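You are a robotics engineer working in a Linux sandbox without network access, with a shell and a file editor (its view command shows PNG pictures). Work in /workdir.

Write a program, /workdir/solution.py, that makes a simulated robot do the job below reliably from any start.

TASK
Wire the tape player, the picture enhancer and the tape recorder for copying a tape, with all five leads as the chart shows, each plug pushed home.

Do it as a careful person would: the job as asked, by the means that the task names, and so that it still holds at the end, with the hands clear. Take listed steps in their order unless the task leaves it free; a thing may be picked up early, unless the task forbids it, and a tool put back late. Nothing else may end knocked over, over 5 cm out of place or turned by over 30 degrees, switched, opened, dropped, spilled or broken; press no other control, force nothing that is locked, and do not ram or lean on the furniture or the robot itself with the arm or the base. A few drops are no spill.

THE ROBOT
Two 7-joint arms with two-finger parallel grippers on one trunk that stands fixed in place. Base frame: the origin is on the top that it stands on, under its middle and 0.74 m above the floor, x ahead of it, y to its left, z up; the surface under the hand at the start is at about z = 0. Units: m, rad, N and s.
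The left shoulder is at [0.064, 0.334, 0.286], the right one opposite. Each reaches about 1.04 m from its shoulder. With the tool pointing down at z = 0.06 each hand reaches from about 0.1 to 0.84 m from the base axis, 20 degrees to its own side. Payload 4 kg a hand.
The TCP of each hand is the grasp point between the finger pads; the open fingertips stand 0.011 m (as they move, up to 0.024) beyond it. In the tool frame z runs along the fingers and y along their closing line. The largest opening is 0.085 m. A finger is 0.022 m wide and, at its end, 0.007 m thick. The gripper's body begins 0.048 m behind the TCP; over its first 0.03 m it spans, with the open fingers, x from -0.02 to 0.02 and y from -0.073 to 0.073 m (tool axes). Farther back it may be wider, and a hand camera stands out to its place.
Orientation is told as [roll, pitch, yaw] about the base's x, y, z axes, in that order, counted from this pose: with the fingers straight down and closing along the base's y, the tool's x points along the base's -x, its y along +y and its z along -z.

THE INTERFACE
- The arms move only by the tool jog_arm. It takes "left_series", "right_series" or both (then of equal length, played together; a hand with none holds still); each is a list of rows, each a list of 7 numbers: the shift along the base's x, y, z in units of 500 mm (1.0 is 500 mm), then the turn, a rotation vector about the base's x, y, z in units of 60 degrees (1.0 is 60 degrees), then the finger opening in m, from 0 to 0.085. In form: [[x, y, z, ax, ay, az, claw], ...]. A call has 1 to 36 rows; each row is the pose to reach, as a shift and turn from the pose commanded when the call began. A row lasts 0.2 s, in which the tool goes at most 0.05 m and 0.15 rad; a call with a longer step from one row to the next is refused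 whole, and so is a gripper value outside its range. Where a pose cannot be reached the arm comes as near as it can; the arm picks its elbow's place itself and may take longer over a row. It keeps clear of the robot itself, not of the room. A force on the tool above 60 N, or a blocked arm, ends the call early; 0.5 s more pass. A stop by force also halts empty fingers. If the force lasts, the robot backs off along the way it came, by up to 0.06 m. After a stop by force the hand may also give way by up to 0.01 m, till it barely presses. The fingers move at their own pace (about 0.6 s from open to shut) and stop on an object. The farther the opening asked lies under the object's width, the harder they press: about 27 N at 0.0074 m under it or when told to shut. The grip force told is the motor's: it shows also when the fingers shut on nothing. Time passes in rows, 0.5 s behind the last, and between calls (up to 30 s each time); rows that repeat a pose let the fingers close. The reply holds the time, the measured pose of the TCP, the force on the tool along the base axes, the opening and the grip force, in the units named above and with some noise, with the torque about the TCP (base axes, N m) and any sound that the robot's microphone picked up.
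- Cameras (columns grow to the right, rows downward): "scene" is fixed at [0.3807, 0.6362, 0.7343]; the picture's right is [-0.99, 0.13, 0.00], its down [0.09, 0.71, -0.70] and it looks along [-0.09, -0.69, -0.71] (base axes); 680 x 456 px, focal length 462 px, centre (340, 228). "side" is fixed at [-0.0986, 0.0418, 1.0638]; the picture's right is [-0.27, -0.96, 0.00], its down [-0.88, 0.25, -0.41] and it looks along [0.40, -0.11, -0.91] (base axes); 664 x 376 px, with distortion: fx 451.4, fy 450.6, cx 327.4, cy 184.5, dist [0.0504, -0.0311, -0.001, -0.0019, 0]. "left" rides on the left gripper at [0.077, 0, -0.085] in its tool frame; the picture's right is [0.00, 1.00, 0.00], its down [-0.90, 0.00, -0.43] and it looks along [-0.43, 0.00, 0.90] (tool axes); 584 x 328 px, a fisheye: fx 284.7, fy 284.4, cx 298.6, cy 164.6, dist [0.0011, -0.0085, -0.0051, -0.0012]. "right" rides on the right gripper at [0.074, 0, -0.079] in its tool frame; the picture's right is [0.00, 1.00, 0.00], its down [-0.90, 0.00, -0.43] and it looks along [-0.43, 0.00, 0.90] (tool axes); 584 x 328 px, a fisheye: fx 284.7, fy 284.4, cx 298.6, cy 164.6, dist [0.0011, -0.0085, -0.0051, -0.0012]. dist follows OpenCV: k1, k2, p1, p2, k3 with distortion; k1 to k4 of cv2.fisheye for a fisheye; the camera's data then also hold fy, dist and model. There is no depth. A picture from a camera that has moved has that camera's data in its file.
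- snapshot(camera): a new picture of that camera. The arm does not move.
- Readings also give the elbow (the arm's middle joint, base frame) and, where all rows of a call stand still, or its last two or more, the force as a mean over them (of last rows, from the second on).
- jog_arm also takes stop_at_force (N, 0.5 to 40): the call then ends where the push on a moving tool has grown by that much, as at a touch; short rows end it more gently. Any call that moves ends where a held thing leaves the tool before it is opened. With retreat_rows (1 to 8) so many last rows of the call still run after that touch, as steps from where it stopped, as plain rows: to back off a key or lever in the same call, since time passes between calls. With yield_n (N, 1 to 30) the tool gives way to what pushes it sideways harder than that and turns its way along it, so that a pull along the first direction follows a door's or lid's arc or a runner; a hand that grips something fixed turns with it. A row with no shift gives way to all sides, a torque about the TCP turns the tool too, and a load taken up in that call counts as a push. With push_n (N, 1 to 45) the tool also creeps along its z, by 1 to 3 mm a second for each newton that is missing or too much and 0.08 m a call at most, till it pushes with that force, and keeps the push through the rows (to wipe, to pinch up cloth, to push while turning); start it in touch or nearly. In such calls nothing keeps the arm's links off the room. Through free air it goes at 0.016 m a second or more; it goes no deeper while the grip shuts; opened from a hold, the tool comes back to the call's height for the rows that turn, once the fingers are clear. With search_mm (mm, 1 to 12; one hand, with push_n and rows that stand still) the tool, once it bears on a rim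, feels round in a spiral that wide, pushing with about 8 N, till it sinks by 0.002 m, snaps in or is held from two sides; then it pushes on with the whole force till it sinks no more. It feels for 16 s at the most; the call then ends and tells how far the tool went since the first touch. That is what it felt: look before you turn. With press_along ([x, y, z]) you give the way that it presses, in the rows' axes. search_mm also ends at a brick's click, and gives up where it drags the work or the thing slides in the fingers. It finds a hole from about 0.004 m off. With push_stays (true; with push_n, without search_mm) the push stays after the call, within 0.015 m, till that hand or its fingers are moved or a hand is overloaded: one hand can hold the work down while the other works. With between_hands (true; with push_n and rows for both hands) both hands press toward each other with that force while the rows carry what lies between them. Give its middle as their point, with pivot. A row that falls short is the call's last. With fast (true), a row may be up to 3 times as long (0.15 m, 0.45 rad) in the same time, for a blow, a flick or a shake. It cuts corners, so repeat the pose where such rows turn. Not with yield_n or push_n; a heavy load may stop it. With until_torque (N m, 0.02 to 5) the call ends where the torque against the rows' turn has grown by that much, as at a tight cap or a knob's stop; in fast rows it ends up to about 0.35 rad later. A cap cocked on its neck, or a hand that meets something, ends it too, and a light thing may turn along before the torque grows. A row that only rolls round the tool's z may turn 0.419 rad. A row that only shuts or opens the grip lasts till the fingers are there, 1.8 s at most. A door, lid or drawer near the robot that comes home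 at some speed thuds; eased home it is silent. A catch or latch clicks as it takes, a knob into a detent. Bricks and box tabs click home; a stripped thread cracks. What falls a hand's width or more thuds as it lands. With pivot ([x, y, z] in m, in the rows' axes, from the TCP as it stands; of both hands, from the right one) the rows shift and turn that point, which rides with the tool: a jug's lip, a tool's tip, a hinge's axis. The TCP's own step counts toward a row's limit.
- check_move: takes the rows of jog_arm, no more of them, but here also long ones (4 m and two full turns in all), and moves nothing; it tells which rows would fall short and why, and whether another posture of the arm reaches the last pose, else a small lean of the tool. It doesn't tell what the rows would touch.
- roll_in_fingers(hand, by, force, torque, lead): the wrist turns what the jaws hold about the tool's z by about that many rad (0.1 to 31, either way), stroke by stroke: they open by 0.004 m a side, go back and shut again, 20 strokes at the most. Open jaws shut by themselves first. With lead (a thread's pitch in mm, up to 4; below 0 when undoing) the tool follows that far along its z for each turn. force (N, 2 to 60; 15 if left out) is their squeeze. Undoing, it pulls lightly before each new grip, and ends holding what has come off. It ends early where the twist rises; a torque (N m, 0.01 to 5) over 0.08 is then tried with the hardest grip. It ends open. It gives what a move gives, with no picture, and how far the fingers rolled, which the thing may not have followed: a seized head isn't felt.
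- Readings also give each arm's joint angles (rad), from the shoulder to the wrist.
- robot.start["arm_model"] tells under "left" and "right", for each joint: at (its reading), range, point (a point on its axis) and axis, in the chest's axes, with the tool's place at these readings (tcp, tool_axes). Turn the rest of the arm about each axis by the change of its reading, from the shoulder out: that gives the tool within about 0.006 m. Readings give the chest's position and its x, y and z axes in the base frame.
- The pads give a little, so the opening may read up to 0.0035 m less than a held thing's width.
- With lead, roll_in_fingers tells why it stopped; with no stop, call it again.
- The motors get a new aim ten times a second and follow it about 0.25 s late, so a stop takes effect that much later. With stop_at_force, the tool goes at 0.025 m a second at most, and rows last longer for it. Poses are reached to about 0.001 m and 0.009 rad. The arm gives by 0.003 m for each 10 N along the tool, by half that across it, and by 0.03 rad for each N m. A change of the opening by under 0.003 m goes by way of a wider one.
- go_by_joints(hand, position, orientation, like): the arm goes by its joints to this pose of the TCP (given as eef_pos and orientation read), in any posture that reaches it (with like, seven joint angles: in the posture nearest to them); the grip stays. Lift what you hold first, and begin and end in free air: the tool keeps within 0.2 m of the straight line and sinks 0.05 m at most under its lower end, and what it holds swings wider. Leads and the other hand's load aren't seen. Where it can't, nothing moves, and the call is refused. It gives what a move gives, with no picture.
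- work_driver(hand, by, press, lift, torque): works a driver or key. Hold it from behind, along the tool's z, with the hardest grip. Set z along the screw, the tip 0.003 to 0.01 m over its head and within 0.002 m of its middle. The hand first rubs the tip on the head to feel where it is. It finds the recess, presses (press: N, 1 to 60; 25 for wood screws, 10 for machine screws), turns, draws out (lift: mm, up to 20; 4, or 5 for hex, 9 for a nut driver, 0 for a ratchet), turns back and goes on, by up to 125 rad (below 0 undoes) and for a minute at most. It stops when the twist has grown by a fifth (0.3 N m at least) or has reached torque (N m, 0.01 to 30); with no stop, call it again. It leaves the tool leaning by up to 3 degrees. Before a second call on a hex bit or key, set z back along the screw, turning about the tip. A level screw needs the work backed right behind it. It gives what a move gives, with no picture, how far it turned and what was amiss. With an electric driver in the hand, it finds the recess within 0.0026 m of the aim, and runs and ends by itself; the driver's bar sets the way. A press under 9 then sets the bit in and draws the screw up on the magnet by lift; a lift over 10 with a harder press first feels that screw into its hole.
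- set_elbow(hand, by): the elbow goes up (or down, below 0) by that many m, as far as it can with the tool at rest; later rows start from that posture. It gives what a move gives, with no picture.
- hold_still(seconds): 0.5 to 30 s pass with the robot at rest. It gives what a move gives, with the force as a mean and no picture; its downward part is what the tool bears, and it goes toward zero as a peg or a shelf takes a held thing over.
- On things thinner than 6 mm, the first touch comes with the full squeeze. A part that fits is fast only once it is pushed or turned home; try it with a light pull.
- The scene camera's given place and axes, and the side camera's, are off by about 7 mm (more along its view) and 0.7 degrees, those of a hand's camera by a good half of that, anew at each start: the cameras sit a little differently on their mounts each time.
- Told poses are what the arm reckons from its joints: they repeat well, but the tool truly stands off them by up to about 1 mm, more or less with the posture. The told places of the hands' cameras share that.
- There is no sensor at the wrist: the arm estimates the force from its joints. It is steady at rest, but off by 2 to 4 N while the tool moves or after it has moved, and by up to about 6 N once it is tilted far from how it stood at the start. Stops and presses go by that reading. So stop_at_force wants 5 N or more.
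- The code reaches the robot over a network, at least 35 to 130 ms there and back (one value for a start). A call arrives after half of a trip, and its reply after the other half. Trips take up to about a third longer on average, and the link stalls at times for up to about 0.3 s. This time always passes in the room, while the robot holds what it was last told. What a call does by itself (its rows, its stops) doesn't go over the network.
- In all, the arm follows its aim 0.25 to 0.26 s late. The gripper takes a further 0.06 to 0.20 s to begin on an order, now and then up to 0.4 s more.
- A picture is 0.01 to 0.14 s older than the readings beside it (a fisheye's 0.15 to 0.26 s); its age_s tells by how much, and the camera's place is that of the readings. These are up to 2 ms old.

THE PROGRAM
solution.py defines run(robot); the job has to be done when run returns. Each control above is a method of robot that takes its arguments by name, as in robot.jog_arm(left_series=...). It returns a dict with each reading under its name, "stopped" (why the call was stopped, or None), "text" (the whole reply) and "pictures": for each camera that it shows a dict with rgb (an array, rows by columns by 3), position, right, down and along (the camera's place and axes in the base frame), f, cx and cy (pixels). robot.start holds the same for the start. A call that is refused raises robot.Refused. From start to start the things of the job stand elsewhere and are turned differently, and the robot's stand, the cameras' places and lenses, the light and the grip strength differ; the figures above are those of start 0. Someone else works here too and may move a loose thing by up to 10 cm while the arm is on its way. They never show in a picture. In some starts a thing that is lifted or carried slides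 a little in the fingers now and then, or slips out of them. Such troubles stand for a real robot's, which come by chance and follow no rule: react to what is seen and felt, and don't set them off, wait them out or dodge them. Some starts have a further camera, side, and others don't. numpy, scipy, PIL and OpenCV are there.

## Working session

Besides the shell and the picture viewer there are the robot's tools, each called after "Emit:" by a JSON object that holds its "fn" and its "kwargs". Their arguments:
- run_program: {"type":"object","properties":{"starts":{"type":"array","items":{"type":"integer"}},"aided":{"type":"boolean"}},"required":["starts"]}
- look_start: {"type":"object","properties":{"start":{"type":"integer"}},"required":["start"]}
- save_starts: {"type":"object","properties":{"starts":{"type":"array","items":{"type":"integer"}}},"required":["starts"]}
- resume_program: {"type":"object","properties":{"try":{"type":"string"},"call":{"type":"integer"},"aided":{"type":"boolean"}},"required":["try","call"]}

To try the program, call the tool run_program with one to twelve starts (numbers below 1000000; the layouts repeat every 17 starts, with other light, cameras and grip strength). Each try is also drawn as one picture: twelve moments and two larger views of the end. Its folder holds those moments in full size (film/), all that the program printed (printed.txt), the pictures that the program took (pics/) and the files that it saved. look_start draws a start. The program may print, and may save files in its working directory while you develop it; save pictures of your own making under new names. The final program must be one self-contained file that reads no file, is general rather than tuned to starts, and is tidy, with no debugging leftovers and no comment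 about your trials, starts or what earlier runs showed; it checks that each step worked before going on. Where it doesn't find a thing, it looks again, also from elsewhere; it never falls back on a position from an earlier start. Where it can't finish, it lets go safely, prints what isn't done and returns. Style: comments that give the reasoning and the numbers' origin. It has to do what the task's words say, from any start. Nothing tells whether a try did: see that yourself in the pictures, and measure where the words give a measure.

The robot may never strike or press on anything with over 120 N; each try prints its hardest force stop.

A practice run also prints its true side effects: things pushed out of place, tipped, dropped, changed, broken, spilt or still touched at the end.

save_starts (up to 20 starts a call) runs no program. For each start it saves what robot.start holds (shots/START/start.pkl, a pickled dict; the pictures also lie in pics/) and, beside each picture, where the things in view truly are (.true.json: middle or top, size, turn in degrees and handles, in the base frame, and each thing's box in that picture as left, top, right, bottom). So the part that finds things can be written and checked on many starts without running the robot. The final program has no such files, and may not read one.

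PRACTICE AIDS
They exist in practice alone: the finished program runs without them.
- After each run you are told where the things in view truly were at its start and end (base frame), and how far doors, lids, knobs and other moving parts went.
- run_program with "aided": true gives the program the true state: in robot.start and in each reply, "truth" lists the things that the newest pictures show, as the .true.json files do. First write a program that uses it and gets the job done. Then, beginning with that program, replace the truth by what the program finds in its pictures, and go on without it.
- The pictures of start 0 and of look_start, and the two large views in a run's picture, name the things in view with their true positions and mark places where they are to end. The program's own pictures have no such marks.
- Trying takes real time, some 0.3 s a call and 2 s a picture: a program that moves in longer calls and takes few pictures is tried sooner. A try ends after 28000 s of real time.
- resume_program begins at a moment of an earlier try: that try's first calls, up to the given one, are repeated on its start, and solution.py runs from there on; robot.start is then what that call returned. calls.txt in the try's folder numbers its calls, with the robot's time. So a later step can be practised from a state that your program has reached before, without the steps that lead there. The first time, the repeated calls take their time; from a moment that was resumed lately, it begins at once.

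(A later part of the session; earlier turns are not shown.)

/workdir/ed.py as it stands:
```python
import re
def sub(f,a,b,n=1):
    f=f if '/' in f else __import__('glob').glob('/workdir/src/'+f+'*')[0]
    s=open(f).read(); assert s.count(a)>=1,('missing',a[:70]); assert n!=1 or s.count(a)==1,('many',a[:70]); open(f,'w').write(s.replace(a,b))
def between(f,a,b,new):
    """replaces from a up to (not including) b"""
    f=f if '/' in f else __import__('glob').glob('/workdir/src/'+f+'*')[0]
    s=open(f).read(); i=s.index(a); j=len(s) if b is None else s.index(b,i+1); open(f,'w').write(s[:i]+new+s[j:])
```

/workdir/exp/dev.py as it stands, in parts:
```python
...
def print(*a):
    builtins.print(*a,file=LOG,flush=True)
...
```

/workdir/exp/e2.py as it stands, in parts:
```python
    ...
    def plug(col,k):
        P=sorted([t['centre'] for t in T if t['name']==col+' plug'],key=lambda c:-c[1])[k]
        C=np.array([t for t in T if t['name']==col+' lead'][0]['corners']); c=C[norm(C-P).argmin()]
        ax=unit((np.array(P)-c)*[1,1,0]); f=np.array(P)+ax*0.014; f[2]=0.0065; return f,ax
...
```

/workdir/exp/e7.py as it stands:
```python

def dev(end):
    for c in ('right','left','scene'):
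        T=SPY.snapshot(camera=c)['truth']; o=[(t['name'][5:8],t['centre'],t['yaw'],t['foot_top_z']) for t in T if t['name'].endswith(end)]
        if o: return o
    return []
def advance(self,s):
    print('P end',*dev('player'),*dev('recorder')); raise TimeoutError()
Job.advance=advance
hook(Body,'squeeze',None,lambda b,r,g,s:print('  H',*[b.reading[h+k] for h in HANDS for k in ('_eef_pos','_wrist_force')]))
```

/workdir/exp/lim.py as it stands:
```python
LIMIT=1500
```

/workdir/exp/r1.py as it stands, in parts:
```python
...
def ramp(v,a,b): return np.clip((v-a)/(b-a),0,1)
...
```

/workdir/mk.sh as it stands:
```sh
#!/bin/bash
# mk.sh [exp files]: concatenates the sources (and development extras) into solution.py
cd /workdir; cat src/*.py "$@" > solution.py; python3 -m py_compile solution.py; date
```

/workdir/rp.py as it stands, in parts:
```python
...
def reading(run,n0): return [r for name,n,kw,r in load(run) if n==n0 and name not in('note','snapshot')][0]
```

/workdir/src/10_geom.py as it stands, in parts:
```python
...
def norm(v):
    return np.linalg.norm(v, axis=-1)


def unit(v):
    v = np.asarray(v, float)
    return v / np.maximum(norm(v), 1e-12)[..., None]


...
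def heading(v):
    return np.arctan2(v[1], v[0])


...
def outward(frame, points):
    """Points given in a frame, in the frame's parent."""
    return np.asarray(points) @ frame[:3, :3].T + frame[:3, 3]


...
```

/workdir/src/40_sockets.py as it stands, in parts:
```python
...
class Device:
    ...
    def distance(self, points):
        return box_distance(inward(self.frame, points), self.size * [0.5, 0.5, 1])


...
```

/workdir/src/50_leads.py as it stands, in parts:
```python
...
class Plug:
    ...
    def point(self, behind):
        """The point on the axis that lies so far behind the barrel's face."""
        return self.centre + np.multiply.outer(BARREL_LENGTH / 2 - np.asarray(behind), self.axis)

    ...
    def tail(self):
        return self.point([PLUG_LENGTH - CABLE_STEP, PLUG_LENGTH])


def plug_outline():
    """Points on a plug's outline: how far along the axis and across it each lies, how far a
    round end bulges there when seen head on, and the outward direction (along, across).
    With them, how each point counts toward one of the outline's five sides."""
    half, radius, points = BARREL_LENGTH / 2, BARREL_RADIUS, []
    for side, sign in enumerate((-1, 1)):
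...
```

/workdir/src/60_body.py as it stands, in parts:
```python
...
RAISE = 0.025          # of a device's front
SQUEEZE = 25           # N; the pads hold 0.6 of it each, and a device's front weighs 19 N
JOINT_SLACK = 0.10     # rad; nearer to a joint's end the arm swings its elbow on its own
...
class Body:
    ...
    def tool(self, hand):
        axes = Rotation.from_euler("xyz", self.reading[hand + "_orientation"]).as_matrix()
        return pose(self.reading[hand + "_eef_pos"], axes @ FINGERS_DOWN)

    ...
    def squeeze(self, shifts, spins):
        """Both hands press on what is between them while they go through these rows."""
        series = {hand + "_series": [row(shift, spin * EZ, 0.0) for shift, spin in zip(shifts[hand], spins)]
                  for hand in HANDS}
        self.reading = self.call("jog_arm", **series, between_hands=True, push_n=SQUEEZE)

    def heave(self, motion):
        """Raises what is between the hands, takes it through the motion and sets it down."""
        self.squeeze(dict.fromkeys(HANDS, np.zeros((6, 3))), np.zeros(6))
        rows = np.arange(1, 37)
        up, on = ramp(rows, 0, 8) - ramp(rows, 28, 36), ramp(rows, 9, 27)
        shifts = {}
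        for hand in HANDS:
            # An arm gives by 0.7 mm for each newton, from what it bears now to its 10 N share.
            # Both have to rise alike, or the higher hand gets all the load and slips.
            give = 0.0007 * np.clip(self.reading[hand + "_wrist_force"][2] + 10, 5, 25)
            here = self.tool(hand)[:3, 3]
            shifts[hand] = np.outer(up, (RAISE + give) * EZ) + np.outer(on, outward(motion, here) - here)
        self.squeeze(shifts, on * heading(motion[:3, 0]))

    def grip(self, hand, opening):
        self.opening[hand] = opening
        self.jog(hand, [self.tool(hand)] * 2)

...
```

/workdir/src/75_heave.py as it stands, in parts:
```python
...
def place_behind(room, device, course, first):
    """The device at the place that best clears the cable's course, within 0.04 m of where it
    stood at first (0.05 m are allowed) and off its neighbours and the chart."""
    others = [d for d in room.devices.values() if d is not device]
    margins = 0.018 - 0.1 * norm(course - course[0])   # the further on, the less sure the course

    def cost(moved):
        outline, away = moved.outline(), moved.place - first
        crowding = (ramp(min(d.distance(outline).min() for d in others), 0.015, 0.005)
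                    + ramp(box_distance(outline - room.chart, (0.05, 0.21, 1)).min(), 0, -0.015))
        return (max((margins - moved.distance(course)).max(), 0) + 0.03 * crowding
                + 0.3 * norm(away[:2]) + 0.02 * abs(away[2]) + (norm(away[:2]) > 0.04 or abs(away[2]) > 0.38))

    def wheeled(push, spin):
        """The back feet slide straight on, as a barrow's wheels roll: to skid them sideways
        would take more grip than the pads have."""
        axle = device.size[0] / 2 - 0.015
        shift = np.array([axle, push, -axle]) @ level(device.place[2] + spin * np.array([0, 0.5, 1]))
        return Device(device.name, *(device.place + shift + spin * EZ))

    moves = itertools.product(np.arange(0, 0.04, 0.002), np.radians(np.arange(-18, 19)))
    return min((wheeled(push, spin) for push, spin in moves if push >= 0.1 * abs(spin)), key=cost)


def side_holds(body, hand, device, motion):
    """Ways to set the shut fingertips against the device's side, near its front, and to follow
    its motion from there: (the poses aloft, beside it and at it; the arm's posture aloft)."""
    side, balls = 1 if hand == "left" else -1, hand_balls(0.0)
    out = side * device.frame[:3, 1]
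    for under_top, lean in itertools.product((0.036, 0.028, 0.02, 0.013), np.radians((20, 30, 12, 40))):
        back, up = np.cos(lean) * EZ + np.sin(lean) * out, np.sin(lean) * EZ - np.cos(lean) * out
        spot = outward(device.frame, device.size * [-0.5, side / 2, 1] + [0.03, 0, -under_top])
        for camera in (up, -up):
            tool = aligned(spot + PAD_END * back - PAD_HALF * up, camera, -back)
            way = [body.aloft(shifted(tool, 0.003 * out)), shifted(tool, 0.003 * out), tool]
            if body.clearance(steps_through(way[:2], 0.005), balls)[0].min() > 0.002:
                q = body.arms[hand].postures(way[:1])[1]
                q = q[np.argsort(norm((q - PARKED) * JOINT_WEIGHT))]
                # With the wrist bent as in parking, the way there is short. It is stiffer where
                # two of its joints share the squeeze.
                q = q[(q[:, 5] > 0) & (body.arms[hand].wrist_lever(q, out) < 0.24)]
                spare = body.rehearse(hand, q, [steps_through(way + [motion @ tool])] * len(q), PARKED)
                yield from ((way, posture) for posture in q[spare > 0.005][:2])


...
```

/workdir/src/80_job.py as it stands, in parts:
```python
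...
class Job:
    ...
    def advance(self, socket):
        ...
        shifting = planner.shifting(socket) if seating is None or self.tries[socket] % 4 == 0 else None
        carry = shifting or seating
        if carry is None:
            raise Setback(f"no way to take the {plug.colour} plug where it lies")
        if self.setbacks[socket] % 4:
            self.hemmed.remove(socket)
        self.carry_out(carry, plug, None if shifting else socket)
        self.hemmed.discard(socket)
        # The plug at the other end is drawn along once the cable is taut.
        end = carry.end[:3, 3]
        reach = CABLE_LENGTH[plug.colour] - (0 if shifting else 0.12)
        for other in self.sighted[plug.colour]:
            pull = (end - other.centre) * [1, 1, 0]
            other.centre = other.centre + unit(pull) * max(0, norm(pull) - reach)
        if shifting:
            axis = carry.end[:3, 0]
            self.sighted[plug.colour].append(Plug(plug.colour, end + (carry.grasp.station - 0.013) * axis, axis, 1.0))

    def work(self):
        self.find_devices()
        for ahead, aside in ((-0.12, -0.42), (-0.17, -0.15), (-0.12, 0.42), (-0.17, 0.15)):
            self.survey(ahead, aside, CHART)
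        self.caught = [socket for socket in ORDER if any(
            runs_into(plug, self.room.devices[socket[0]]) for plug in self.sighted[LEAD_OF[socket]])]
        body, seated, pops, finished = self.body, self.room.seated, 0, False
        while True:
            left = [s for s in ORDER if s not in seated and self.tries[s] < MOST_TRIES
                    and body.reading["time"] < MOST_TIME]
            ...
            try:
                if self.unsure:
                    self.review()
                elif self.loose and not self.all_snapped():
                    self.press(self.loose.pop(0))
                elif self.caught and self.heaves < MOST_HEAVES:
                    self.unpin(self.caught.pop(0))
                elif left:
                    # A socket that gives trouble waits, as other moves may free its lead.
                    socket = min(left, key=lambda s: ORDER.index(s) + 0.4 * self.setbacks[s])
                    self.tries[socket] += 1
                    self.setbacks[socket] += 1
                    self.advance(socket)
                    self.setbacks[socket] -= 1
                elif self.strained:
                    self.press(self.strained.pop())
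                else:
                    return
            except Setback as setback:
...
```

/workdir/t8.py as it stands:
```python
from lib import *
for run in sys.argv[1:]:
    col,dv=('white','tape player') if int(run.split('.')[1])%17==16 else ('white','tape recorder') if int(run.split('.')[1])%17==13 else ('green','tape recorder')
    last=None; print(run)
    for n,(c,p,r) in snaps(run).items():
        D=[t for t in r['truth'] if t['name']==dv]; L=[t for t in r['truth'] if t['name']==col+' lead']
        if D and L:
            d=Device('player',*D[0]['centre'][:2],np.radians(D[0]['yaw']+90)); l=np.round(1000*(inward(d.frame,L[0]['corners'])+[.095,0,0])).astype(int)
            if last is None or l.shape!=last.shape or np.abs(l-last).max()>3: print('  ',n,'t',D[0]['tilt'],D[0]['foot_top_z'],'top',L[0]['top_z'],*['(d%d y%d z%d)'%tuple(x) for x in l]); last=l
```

View /workdir/tmp/a.png

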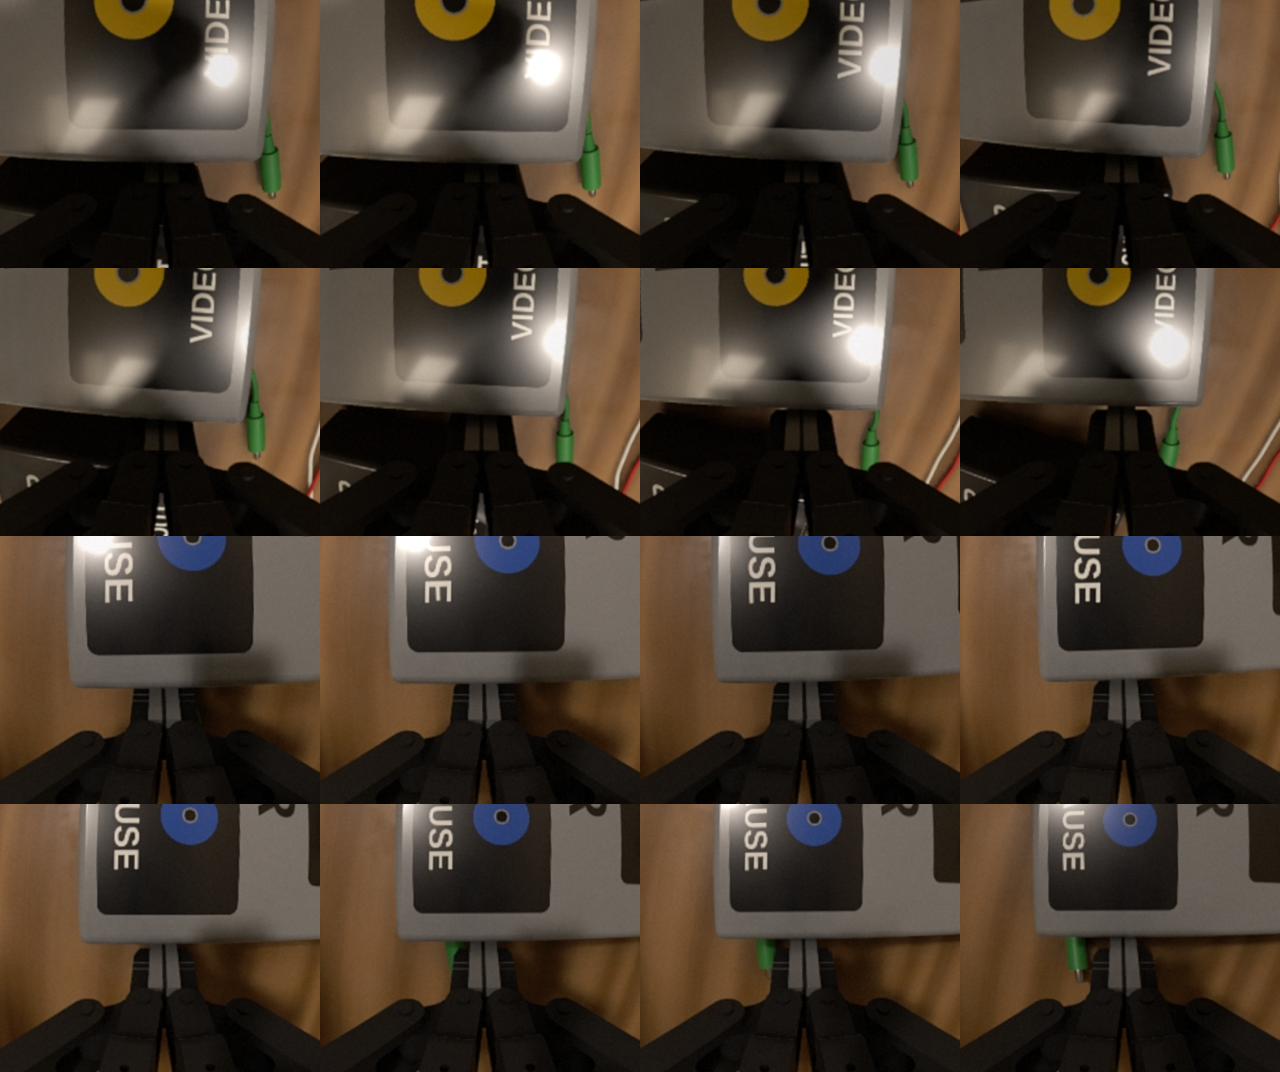

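```bash
cd /workdir; python3 - <<'E'
from ed import *
between('60','    def heave(self, motion):','    def grip(self','''    def heave(self, motion):
        """Raises what is between the hands, takes it through the motion and sets it down;
        briskly, since it creeps down between the pads by 3 mm a second."""
        self.squeeze(dict.fromkeys(HANDS, np.zeros((6, 3))), np.zeros(6))
        rows = np.arange(1, 18)
        up, on = ramp(rows, 0, 3) - ramp(rows, 12, 17), ramp(rows, 3, 11)
        shifts = {}
        for hand in HANDS:
            # An arm gives by 0.7 mm for each newton: for the 7 N that slide the back feet, and
            # from what it bears now to its 10 N share. Both have to rise alike, or one slips.
            give = 0.0007 * np.clip(self.reading[hand + "_wrist_force"][2] + 10, 5, 25)
            here = self.tool(hand)[:3, 3]
            shifts[hand] = (np.outer(up, (RAISE + give) * EZ)
                            + np.outer(on, outward(motion, here) - here + 0.005 * EX))
        self.squeeze(shifts, on * heading(motion[:3, 0]))

''')
sub('60','SQUEEZE = 25 ','SQUEEZE = 26 ')
sub('75','+ [0.03, 0, -under_top]','+ [0.02, 0, -under_top]')
sub('75','margins = 0.018 - 0.1','margins = 0.016 - 0.1')
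E
./mk.sh exp/dev.py exp/lim.py exp/e7.py
```

```text
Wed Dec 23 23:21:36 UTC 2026
```

Emit:
{"fn": "run_program", "kwargs": {"starts": [34,51,85,102,33,30], "aided": true}}

```text
start 34: the program ran to its end; ended at 123 s after 62 calls; force stops 0; side effects: none; picture: runs/032_start34/film.png
truly, at the start (base frame, m): yellow lead middle [0.275, 0.15, 0.002]; yellow plug middle [0.28, 0.322, 0.007], turned 2.0 degrees; yellow plug middle [0.271, -0.022, 0.007], turned 3.0 degrees; green lead middle [0.323, -0.346, 0.002]; green plug middle [0.272, -0.182, 0.007], turned -168.0 degrees; green plug middle [0.374, -0.51, 0.007], turned 22.0 degrees; white lead middle [0.183, -0.064, 0.002]; white plug middle [0.169, 0.261, 0.006], turned -179.0 degrees; white plug middle [0.196, -0.389, 0.006], turned -7.0 degrees; red lead middle [0.197, -0.066, 0.003]; red plug middle [0.224, 0.264, 0.007], turned 58.0 degrees; red plug middle [0.165, -0.395, 0.007], turned -7.0 degrees; blue lead middle [0.15, -0.168, 0.003]; blue plug middle [0.09, 0.23, 0.006], turned 8.0 degrees; blue plug middle [0.204, -0.567, 0.006], turned -173.0 degrees; wiring chart middle [0.578, -0.094, 0.186], turned -88.0 degrees
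truly, at the end (base frame, m): yellow lead middle [0.275, 0.15, 0.002]; yellow plug middle [0.28, 0.322, 0.007], turned 2.0 degrees; yellow plug middle [0.271, -0.022, 0.007], turned 3.0 degrees; green lead middle [0.322, -0.346, 0.002]; green plug middle [0.271, -0.182, 0.007], turned 19.0 degrees; green plug middle [0.373, -0.51, 0.007], turned -164.0 degrees; white lead middle [0.183, -0.064, 0.002]; white plug middle [0.169, 0.261, 0.006], turned -179.0 degrees; white plug middle [0.196, -0.389, 0.006], turned -7.0 degrees; red lead middle [0.197, -0.066, 0.003]; red plug middle [0.224, 0.264, 0.007], turned 58.0 degrees; red plug middle [0.165, -0.395, 0.007], turned -7.0 degrees; blue lead middle [0.15, -0.168, 0.003]; blue plug middle [0.09, 0.23, 0.006], turned 8.0 degrees; blue plug middle [0.204, -0.567, 0.006], turned -173.0 degrees; tape recorder middle [0.437, -0.351, 0.038], turned -74.0 degrees
ile "solution.py", line 2195, in advance
    print('P end',*dev('player'),*dev('recorder')); raise TimeoutError()
                                                    ^^^^^^^^^^^^^^^^^^^^
TimeoutError

seated 0 tries [1, 0, 0, 0, 0, 0, 0, 0, 0, 0] wall 204

start 51: the program ran to its end; ended at 127 s after 59 calls; force stops 0; side effects: none; picture: runs/032_start51/film.png
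truly, at the start (base frame, m): yellow lead middle [0.276, 0.15, 0.002]; yellow plug middle [0.28, 0.322, 0.007], turned 2.0 degrees; yellow plug middle [0.271, -0.022, 0.007], turned 3.0 degrees; green lead middle [0.322, -0.346, 0.002]; green plug middle [0.272, -0.182, 0.007], turned -169.0 degrees; green plug middle [0.374, -0.51, 0.007], turned 22.0 degrees; white lead middle [0.183, -0.064, 0.002]; white plug middle [0.169, 0.26, 0.006], turned -180.0 degrees; white plug middle [0.196, -0.389, 0.006], turned -7.0 degrees; red lead middle [0.197, -0.066, 0.003]; red plug middle [0.224, 0.264, 0.007], turned 58.0 degrees; red plug middle [0.165, -0.395, 0.007], turned -7.0 degrees; blue lead middle [0.15, -0.168, 0.003]; blue plug middle [0.09, 0.23, 0.006], turned 8.0 degrees; blue plug middle [0.203, -0.567, 0.006], turned -173.0 degrees; wiring chart middle [0.578, -0.094, 0.186], turned -88.0 degrees
truly, at the end (base frame, m): yellow lead middle [0.276, 0.15, 0.002]; yellow plug middle [0.28, 0.322, 0.007], turned 2.0 degrees; yellow plug middle [0.271, -0.022, 0.007], turned 3.0 degrees; green lead middle [0.323, -0.346, 0.002]; green plug middle [0.271, -0.182, 0.007], turned 20.0 degrees; green plug middle [0.373, -0.51, 0.007], turned -165.0 degrees; white lead middle [0.183, -0.064, 0.002]; white plug middle [0.169, 0.26, 0.006], turned -180.0 degrees; white plug middle [0.196, -0.389, 0.006], turned -7.0 degrees; red lead middle [0.197, -0.066, 0.003]; red plug middle [0.224, 0.264, 0.007], turned 58.0 degrees; red plug middle [0.165, -0.395, 0.007], turned -7.0 degrees; blue lead middle [0.15, -0.168, 0.003]; blue plug middle [0.09, 0.23, 0.006], turned 8.0 degrees; blue plug middle [0.203, -0.567, 0.006], turned -173.0 degrees; tape recorder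 middle [0.441, -0.343, 0.038], turned -79.0 degrees
ile "solution.py", line 2195, in advance
    print('P end',*dev('player'),*dev('recorder')); raise TimeoutError()
                                                    ^^^^^^^^^^^^^^^^^^^^
TimeoutError

seated 0 tries [1, 0, 0, 0, 0, 0, 0, 0, 0, 0] wall 201

start 85: the program ran to its end; ended at 116 s after 57 calls; force stops 0; side effects: none; picture: runs/032_start85/film.png
truly, at the start (base frame, m): yellow lead middle [0.276, 0.15, 0.002]; yellow plug middle [0.28, 0.322, 0.007], turned 2.0 degrees; yellow plug middle [0.271, -0.022, 0.007], turned 3.0 degrees; green lead middle [0.322, -0.346, 0.002]; green plug middle [0.272, -0.182, 0.007], turned -169.0 degrees; green plug middle [0.374, -0.51, 0.007], turned 22.0 degrees; white lead middle [0.183, -0.064, 0.002]; white plug middle [0.169, 0.26, 0.006], turned -180.0 degrees; white plug middle [0.196, -0.389, 0.006], turned -7.0 degrees; red lead middle [0.197, -0.066, 0.003]; red plug middle [0.224, 0.264, 0.007], turned 58.0 degrees; red plug middle [0.165, -0.395, 0.007], turned -7.0 degrees; blue lead middle [0.15, -0.168, 0.003]; blue plug middle [0.09, 0.23, 0.006], turned 8.0 degrees; blue plug middle [0.203, -0.567, 0.006], turned -173.0 degrees; wiring chart middle [0.578, -0.094, 0.186], turned -88.0 degrees
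truly, at the end (base frame, m): yellow lead middle [0.276, 0.15, 0.002]; yellow plug middle [0.28, 0.322, 0.007], turned 2.0 degrees; yellow plug middle [0.271, -0.022, 0.007], turned 3.0 degrees; green lead middle [0.322, -0.346, 0.002]; green plug middle [0.271, -0.182, 0.007], turned 20.0 degrees; green plug middle [0.373, -0.51, 0.007], turned -165.0 degrees; white lead middle [0.183, -0.064, 0.002]; white plug middle [0.169, 0.26, 0.006], turned -180.0 degrees; white plug middle [0.196, -0.389, 0.006], turned -7.0 degrees; red lead middle [0.197, -0.066, 0.003]; red plug middle [0.224, 0.264, 0.007], turned 58.0 degrees; red plug middle [0.165, -0.395, 0.007], turned -7.0 degrees; blue lead middle [0.15, -0.168, 0.003]; blue plug middle [0.09, 0.23, 0.006], turned 8.0 degrees; blue plug middle [0.203, -0.567, 0.006], turned -173.0 degrees; tape recorder middle [0.441, -0.346, 0.038], turned -77.0 degrees
ile "solution.py", line 2195, in advance
    print('P end',*dev('player'),*dev('recorder')); raise TimeoutError()
                                                    ^^^^^^^^^^^^^^^^^^^^
TimeoutError

seated 0 tries [1, 0, 0, 0, 0, 0, 0, 0, 0, 0] wall 194

start 102: the program ran to its end; ended at 114 s after 59 calls; force stops 0; side effects: none; picture: runs/032_start102/film.png
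truly, at the start (base frame, m): yellow lead middle [0.276, 0.15, 0.002]; yellow plug middle [0.28, 0.322, 0.007], turned 2.0 degrees; yellow plug middle [0.271, -0.022, 0.007], turned 3.0 degrees; green lead middle [0.322, -0.346, 0.002]; green plug middle [0.272, -0.182, 0.007], turned -169.0 degrees; green plug middle [0.374, -0.51, 0.007], turned 22.0 degrees; white lead middle [0.183, -0.064, 0.002]; white plug middle [0.169, 0.26, 0.006], turned -180.0 degrees; white plug middle [0.196, -0.389, 0.006], turned -7.0 degrees; red lead middle [0.197, -0.066, 0.003]; red plug middle [0.224, 0.264, 0.007], turned 58.0 degrees; red plug middle [0.165, -0.395, 0.007], turned -7.0 degrees; blue lead middle [0.15, -0.168, 0.003]; blue plug middle [0.09, 0.23, 0.006], turned 8.0 degrees; blue plug middle [0.203, -0.567, 0.006], turned -173.0 degrees; wiring chart middle [0.578, -0.094, 0.186], turned -88.0 degrees
truly, at the end (base frame, m): yellow lead middle [0.276, 0.15, 0.002]; yellow plug middle [0.28, 0.322, 0.007], turned 2.0 degrees; yellow plug middle [0.271, -0.022, 0.007], turned 3.0 degrees; green lead middle [0.322, -0.346, 0.002]; green plug middle [0.271, -0.182, 0.007], turned 20.0 degrees; green plug middle [0.373, -0.51, 0.007], turned -165.0 degrees; white lead middle [0.183, -0.064, 0.002]; white plug middle [0.169, 0.26, 0.006], turned -180.0 degrees; white plug middle [0.196, -0.389, 0.006], turned -7.0 degrees; red lead middle [0.197, -0.066, 0.003]; red plug middle [0.224, 0.264, 0.007], turned 58.0 degrees; red plug middle [0.165, -0.395, 0.007], turned -7.0 degrees; blue lead middle [0.15, -0.168, 0.003]; blue plug middle [0.09, 0.23, 0.006], turned 8.0 degrees; blue plug middle [0.203, -0.567, 0.006], turned -173.0 degrees; tape recorder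 middle [0.441, -0.345, 0.038], turned -77.0 degrees
ile "solution.py", line 2195, in advance
    print('P end',*dev('player'),*dev('recorder')); raise TimeoutError()
                                                    ^^^^^^^^^^^^^^^^^^^^
TimeoutError

seated 0 tries [1, 0, 0, 0, 0, 0, 0, 0, 0, 0] wall 187

start 33: the program ran to its end; ended at 78 s after 54 calls; force stops 0; side effects: none; picture: runs/032_start33/film.png
truly, at the start (base frame, m): yellow lead middle [0.362, 0.202, 0.002]; yellow plug middle [0.372, 0.374, 0.007], turned 0.0 degrees; yellow plug middle [0.353, 0.031, 0.007], turned 2.0 degrees; green lead middle [0.36, -0.263, 0.002]; green plug middle [0.376, -0.092, 0.007], turned 0.0 degrees; green plug middle [0.344, -0.434, 0.007], turned -2.0 degrees; white lead middle [0.421, 0.119, 0.002]; white plug middle [0.448, 0.449, 0.007], turned 174.0 degrees; white plug middle [0.394, -0.211, 0.006], turned -3.0 degrees; red lead middle [0.249, 0.045, 0.002]; red plug middle [0.296, 0.372, 0.006], turned -11.0 degrees; red plug middle [0.192, -0.278, 0.007], turned 173.0 degrees; blue lead middle [0.238, -0.08, 0.003]; blue plug middle [0.219, 0.312, 0.007], turned 160.0 degrees; blue plug middle [0.299, -0.472, 0.006], turned 6.0 degrees; tape player middle [0.512, 0.223, 0.038], turned -89.0 degrees
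truly, at the end (base frame, m): yellow lead middle [0.362, 0.202, 0.002]; yellow plug middle [0.372, 0.374, 0.007], turned 0.0 degrees; yellow plug middle [0.353, 0.031, 0.007], turned 2.0 degrees; green lead middle [0.36, -0.263, 0.002]; green plug middle [0.376, -0.092, 0.007], turned 0.0 degrees; green plug middle [0.344, -0.434, 0.007], turned -2.0 degrees; white lead middle [0.421, 0.119, 0.002]; white plug middle [0.448, 0.449, 0.007], turned 159.0 degrees; white plug middle [0.393, -0.211, 0.007], turned -3.0 degrees; red lead middle [0.249, 0.045, 0.002]; red plug middle [0.296, 0.372, 0.006], turned -11.0 degrees; red plug middle [0.192, -0.278, 0.007], turned 173.0 degrees; blue lead middle [0.238, -0.08, 0.003]; blue plug middle [0.219, 0.312, 0.007], turned 160.0 degrees; blue plug middle [0.299, -0.472, 0.006], turned 6.0 degrees; picture enhancer middle [0.473, -0.018, 0.031], turned -92.0 degrees
ile "solution.py", line 2195, in advance
    print('P end',*dev('player'),*dev('recorder')); raise TimeoutError()
                                                    ^^^^^^^^^^^^^^^^^^^^
TimeoutError

seated 0 tries [1, 0, 0, 0, 0, 0, 0, 0, 0, 0] wall 147

start 30: the program ran to its end; ended at 109 s after 57 calls; force stops 0; side effects: none; picture: runs/032_start30/film.png
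truly, at the start (base frame, m): yellow lead middle [0.32, 0.084, 0.007]; yellow plug middle [0.342, 0.254, 0.006], turned -7.0 degrees; yellow plug middle [0.284, -0.084, 0.007], turned 170.0 degrees; green lead middle [0.334, -0.156, 0.004]; green plug middle [0.288, 0.009, 0.006], turned 19.0 degrees; green plug middle [0.364, -0.325, 0.006], turned -171.0 degrees; white lead middle [0.364, -0.101, 0.003]; white plug middle [0.293, 0.223, 0.006], turned 7.0 degrees; white plug middle [0.423, -0.426, 0.007], turned 50.0 degrees; red lead middle [0.335, 0.074, 0.002]; red plug middle [0.383, 0.4, 0.007], turned -5.0 degrees; red plug middle [0.28, -0.25, 0.007], turned 173.0 degrees; blue lead middle [0.269, 0.023, 0.002]; blue plug middle [0.264, 0.427, 0.007], turned 8.0 degrees; blue plug middle [0.275, -0.381, 0.006], turned 2.0 degrees; tape recorder middle [0.5, -0.255, 0.038], turned -90.0 degrees
truly, at the end (base frame, m): yellow lead middle [0.32, 0.084, 0.007]; yellow plug middle [0.342, 0.254, 0.006], turned -7.0 degrees; yellow plug middle [0.284, -0.084, 0.007], turned 170.0 degrees; green lead middle [0.334, -0.156, 0.004]; green plug middle [0.288, 0.009, 0.006], turned 19.0 degrees; green plug middle [0.364, -0.325, 0.006], turned -171.0 degrees; white lead middle [0.364, -0.101, 0.004]; white plug middle [0.293, 0.223, 0.006], turned 8.0 degrees; white plug middle [0.422, -0.427, 0.006], turned -168.0 degrees; red lead middle [0.335, 0.074, 0.002]; red plug middle [0.383, 0.4, 0.007], turned -6.0 degrees; red plug middle [0.28, -0.25, 0.007], turned 175.0 degrees; blue lead middle [0.269, 0.023, 0.002]; blue plug middle [0.264, 0.427, 0.007], turned 8.0 degrees; blue plug middle [0.275, -0.381, 0.006], turned 2.0 degrees; tape recorder middle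 [0.511, -0.256, 0.038], turned -87.0 degrees
ile "solution.py", line 2195, in advance
    print('P end',*dev('player'),*dev('recorder')); raise TimeoutError()
                                                    ^^^^^^^^^^^^^^^^^^^^
TimeoutError

seated 0 tries [1, 0, 0, 0, 0, 0, 0, 0, 0, 0] wall 185
```

```bash
cd /workdir; export OMP_NUM_THREADS=1 OPENBLAS_NUM_THREADS=1; for s in 34 51 85 102 33 30; do echo S$s; grep -E "^P |HEAVE|  H |  now|Setback|blocked|heard" runs/032_start$s/log.txt | cut -c1-220; done; python3 t8.py 32.34 32.51 32.85 32.102 32.33 32.30 | cut -c1-90
```

```text
S34
 HEAVE #27 recorder [ 0.4135 -0.3385  0.0502] [ 0.4444 -0.3529  0.2945]
  H [0.3315, -0.2037, 0.0596] [-6.2, 26.3, 8.8] [0.3458, -0.4862, 0.0582] [-5.9, -27.0, -1.9]
  H [0.3304, -0.2444, 0.0614] [-12.9, 26.0, 12.5] [0.423, -0.5116, 0.0665] [2.7, -27.0, 11.4]
  now [ 0.4395 -0.3495  0.2735]
P end ('rec', [0.437, -0.351, 0.038], -74.0, [0.0, 0.075])
S51
 HEAVE #28 recorder [ 0.4125 -0.3401  0.0505] [ 0.4499 -0.3479  0.2076]
  H [0.331, -0.2042, 0.0601] [-6.0, 28.4, 12.3] [0.3453, -0.4865, 0.0586] [-6.1, -24.9, -1.9]
  H [0.3464, -0.2274, 0.062] [-10.0, 28.1, 16.7] [0.4148, -0.502, 0.0664] [0.9, -25.5, 13.3]
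  now [ 0.4432 -0.3433  0.2   ]
P end ('rec', [0.441, -0.343, 0.038], -79.0, [0.0, 0.075])
S85
 HEAVE #26 recorder [ 0.4119 -0.3406  0.0512] [ 0.4475 -0.3497  0.2258]
  H [0.33, -0.2042, 0.0595] [-5.7, 28.8, 10.0] [0.3445, -0.4867, 0.0577] [-3.6, -24.3, 2.0]
  H [0.3398, -0.2328, 0.0638] [-12.7, 25.4, 14.9] [0.4132, -0.506, 0.0658] [-1.7, -25.7, 13.4]
  now [ 0.4424 -0.3469  0.2283]
P end ('rec', [0.441, -0.346, 0.038], -77.0, [0.0, 0.075])
S102
 HEAVE #24 recorder [ 0.4132 -0.3396  0.048 ] [ 0.4487 -0.3488  0.2226]
  H [0.3317, -0.2036, 0.0591] [-6.5, 28.6, 10.7] [0.3453, -0.4867, 0.0584] [-3.9, -24.1, -0.7]
  H [0.341, -0.232, 0.0626] [-14.0, 25.9, 14.0] [0.4137, -0.506, 0.0661] [-3.2, -25.6, 10.3]
  now [ 0.4436 -0.3443  0.2215]
P end ('rec', [0.441, -0.345, 0.038], -77.0, [0.0, 0.075])
S33
 HEAVE #23 player [0.514  0.2229 0.0243] [ 0.5445  0.2327 -0.1154]
  H [0.435, 0.3647, 0.0584] [-7.9, 25.9, -0.6] [0.4418, 0.0783, 0.0579] [-5.6, -25.6, 8.6]
  H [0.4924, 0.3852, 0.0616] [-6.6, 26.6, 6.8] [0.4508, 0.1021, 0.0604] [-15.7, -30.0, 17.1]
  now [ 0.5458  0.2353 -0.1726]
P end
S30
 HEAVE #27 recorder [ 0.5037 -0.2553  0.0046] [ 0.5179 -0.2603  0.0744]
  H [0.4274, -0.1126, 0.0574] [-3.6, 29.1, 8.2] [0.4299, -0.3985, 0.058] [0.4, -24.1, -0.7]
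  H [0.4331, -0.124, 0.0597] [-9.9, 29.2, 14.0] [0.4609, -0.408, 0.0648] [0.5, -26.0, 11.0]
  now [ 0.5149 -0.256   0.0537]
P end ('rec', [0.511, -0.256, 0.038], -87.0, [0.0, 0.075])
32.34
   20 t 1 [0.0, 0.077] top 0.006 (d-30 y145 z6) (d44 y-147 z6) (d44 y-147 z6) (d-30 y145 z
   51 t 0 [0.0, 0.075] top 0.007 (d-17 y186 z7) (d-11 y-113 z7) (d-11 y-113 z7) (d-17 y186
32.51
   20 t 1 [0.0, 0.077] top 0.006 (d-30 y144 z6) (d44 y-147 z6) (d44 y-147 z6) (d-30 y144 z
   49 t 0 [0.0, 0.075] top 0.007 (d-38 y169 z7) (d-5 y-129 z7) (d-5 y-129 z7) (d-38 y169 z
32.85
   20 t 1 [0.0, 0.077] top 0.006 (d-30 y144 z6) (d44 y-147 z6) (d44 y-147 z6) (d-30 y144 z
   46 t 0 [0.0, 0.075] top 0.007 (d-32 y176 z7) (d-9 y-124 z7) (d-9 y-124 z7) (d-32 y176 z
32.102
   18 t 1 [0.0, 0.077] top 0.006 (d-30 y144 z6) (d44 y-147 z6) (d44 y-147 z6) (d-30 y144 z
   47 t 0 [0.0, 0.075] top 0.007 (d-32 y175 z7) (d-9 y-124 z7) (d-9 y-124 z7) (d-32 y175 z
32.33
   5 t 1 [0.0, 0.077] top 0.006 (d-29 y-411 z6) (d-29 y-411 z6) (d33 y206 z6) (d33 y206 z6
32.30
   11 t 0 [0.0, 0.076] top 0.008 (d-109 y456 z6) (d14 y-150 z6) (d14 y-150 z6) (d-109 y456
   47 t 0 [0.0, 0.075] top 0.008 (d-96 y468 z6) (d-7 y-144 z6) (d-7 y-144 z6) (d-96 y468 z
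```

```bash
cd /workdir; python3 - <<'E'
from ed import *
sub('80','''        # The plug at the other end is drawn along once the cable is taut.
        end = carry.end[:3, 3]
        reach = CABLE_LENGTH[plug.colour] - (0 if shifting else 0.12)
        for other in self.sighted[plug.colour]:
            pull = (end - other.centre) * [1, 1, 0]
            other.centre = other.centre + unit(pull) * max(0, norm(pull) - reach)
''','''        end = carry.end[:3, 3]
        for other in self.sighted[plug.colour]:
            other.centre = other.towed(end, arched=not shifting)
''')
sub('50','''        return self.point([PLUG_LENGTH - CABLE_STEP, PLUG_LENGTH])
''','''        return self.point([PLUG_LENGTH - CABLE_STEP, PLUG_LENGTH])

    def towed(self, place, arched=True):
        """Where it ends when the lead's other plug is taken to the place. Standing in a socket,
        that one takes up 0.12 m of the cable in an arch."""
        pull = (place - self.centre) * [1, 1, 0]
        return self.centre + unit(pull) * max(0, norm(pull) - CABLE_LENGTH[self.colour] + 0.12 * arched)
''')
sub('80','''    def work(self):
''','''    def hems_mate(self, socket):
        """Whether beginning a long lead at this socket would tow its other plug up to a device."""
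        room, colour = self.room, LEAD_OF[socket]
        if CABLE_LENGTH[colour] < 0.4 or PARTNER[socket] in room.seated:
            return False
        moves = [(plug.centre, plug.towed(room.socket(socket))) for plug in self.sighted[colour] if plug.match > 0.35]
        return any(norm(end - start) > 0.03 and device.distance(end) < 0.04
                   for start, end in moves for device in room.devices.values())

    def next_socket(self, left):
        """A socket that gives trouble waits, as other moves may free its lead. So does one whose
        lead is better begun at the other end, and with it those further out on its device."""
        later = [s for s in left if self.hems_mate(s) and not self.hems_mate(PARTNER[s])]
        return min(left, key=lambda socket: ORDER.index(socket) + 0.4 * self.setbacks[socket] + 3.5 * any(
            s[0] == socket[0] and ORDER.index(s) <= ORDER.index(socket) for s in later))

    def work(self):
''')
sub('80','''                    # A socket that gives trouble waits, as other moves may free its lead.
                    socket = min(left, key=lambda s: ORDER.index(s) + 0.4 * self.setbacks[s])
''','''                    socket = self.next_socket(left)
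''')
E
cat > fin.py <<'E'
from lib import *
# fin.py RUN: the last true heights of the plugs, against home
for d in sorted(glob.glob('/workdir/runs/%03d_start*'%int(sys.argv[1])),key=lambda d:int(d.split('start')[1])):
    s=int(d.split('start')[1]); txt=open(d+'/log.txt').read()
    print('S%d L%d'%(s,s%17),open(d+'/printed.txt').read().strip().split('\n')[-1],'setbacks',txt.count('Setback'),'pops',txt.count('a pop'),'heaves',txt.count('HEAVE'))
E
cat sm.py tl.sh; echo "LIMIT=3600" > exp/lim.py; ./mk.sh exp/dev.py exp/lim.py
```

```text
import sys,re,glob
# sm.py run start[:upto] ...: one line for each try that wasn't a plain first-go seating
for a in sys.argv[2:] or sorted((d.split('start')[1] for d in glob.glob('runs/%03d_*'%int(sys.argv[1]))),key=int):
    s,_,up=a.partition(':'); T=open('runs/%03d_start%s/log.txt'%(int(sys.argv[1]),s)).read(); print('START',s)
    for blk in T.split('\n== ')[1:]:
        h=blk.split('\n')[0]; n=int(h.split()[0][1:])
        if up and n>int(up): break
        o=['#%d'%n,h.split()[2],re.search(r"\('(\w)",h)[1]+h.split()[-1]]
        m=re.search(r'PLUG #\d+ \[(.*?)\] head (\S+) tilt (\S+) match (\S+)',blk)
        if m: o.append('(%s) h%s t%s'%(' '.join('%.0f'%(float(x)*1000) for x in m[1].split()),m[2],m[3]))
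        g=blk.count('  guess')
        if g>2: o.append('g%d'%g)
        for m in re.finditer(r'(SEAT|SHIFT|FREE) (\w)\w* roll (\S+) lean (\S+) skew (\S+) rev (\S+) st 0.(\S+) side (\S+) to \[(.*?)\] cost (\S+)',blk):
            o.append('%s %s r%s l%s k%s'%m.groups()[:5]+(' st%d>(%s)'%(int(m[7]),' '.join('%.0f'%(float(x)*1000) for x in m[9].split())) if m[1]!='SEAT' else '')+' s%s c%.1f'%(m[8],float(m[10])))
        sb=re.findall(r'^Setback: (.*)',blk,re.M); o+=['!'+re.sub(r'the |, do not.*','',x)[:28] for x in sb]
        if re.search('heard:.*pop',blk): o.append('POP')
        if ' PRESS' in blk: o.append('PRESS%d'%blk.count(' PRESS'))
        if ' FOLLOW' in blk: o.append('FOLLOW')
        if sb or 'SHIFT' in blk or 'FREE' in blk or 'POP' in o or 'FOLLOW' in o or g>2: print(' ',*o)
#!/bin/bash
R=$(printf %03d $1)
cat runs/${R}_*/log.txt | grep '^Setback' | sed 's/[0-9]\+\.[0-9] mm/N mm/; s/left\|right/H/g; s/yellow\|green\|white\|red\|blue/C/; s/row [0-9]*/row/' | cut -c1-150 | sort | uniq -c | sort -rn
echo pops:; cat runs/${R}_*/log.txt | grep 'heard:.*pop' | awk '{print $3}' | sort | uniq -c | tr '\n' ' '
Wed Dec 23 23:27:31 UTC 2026
```

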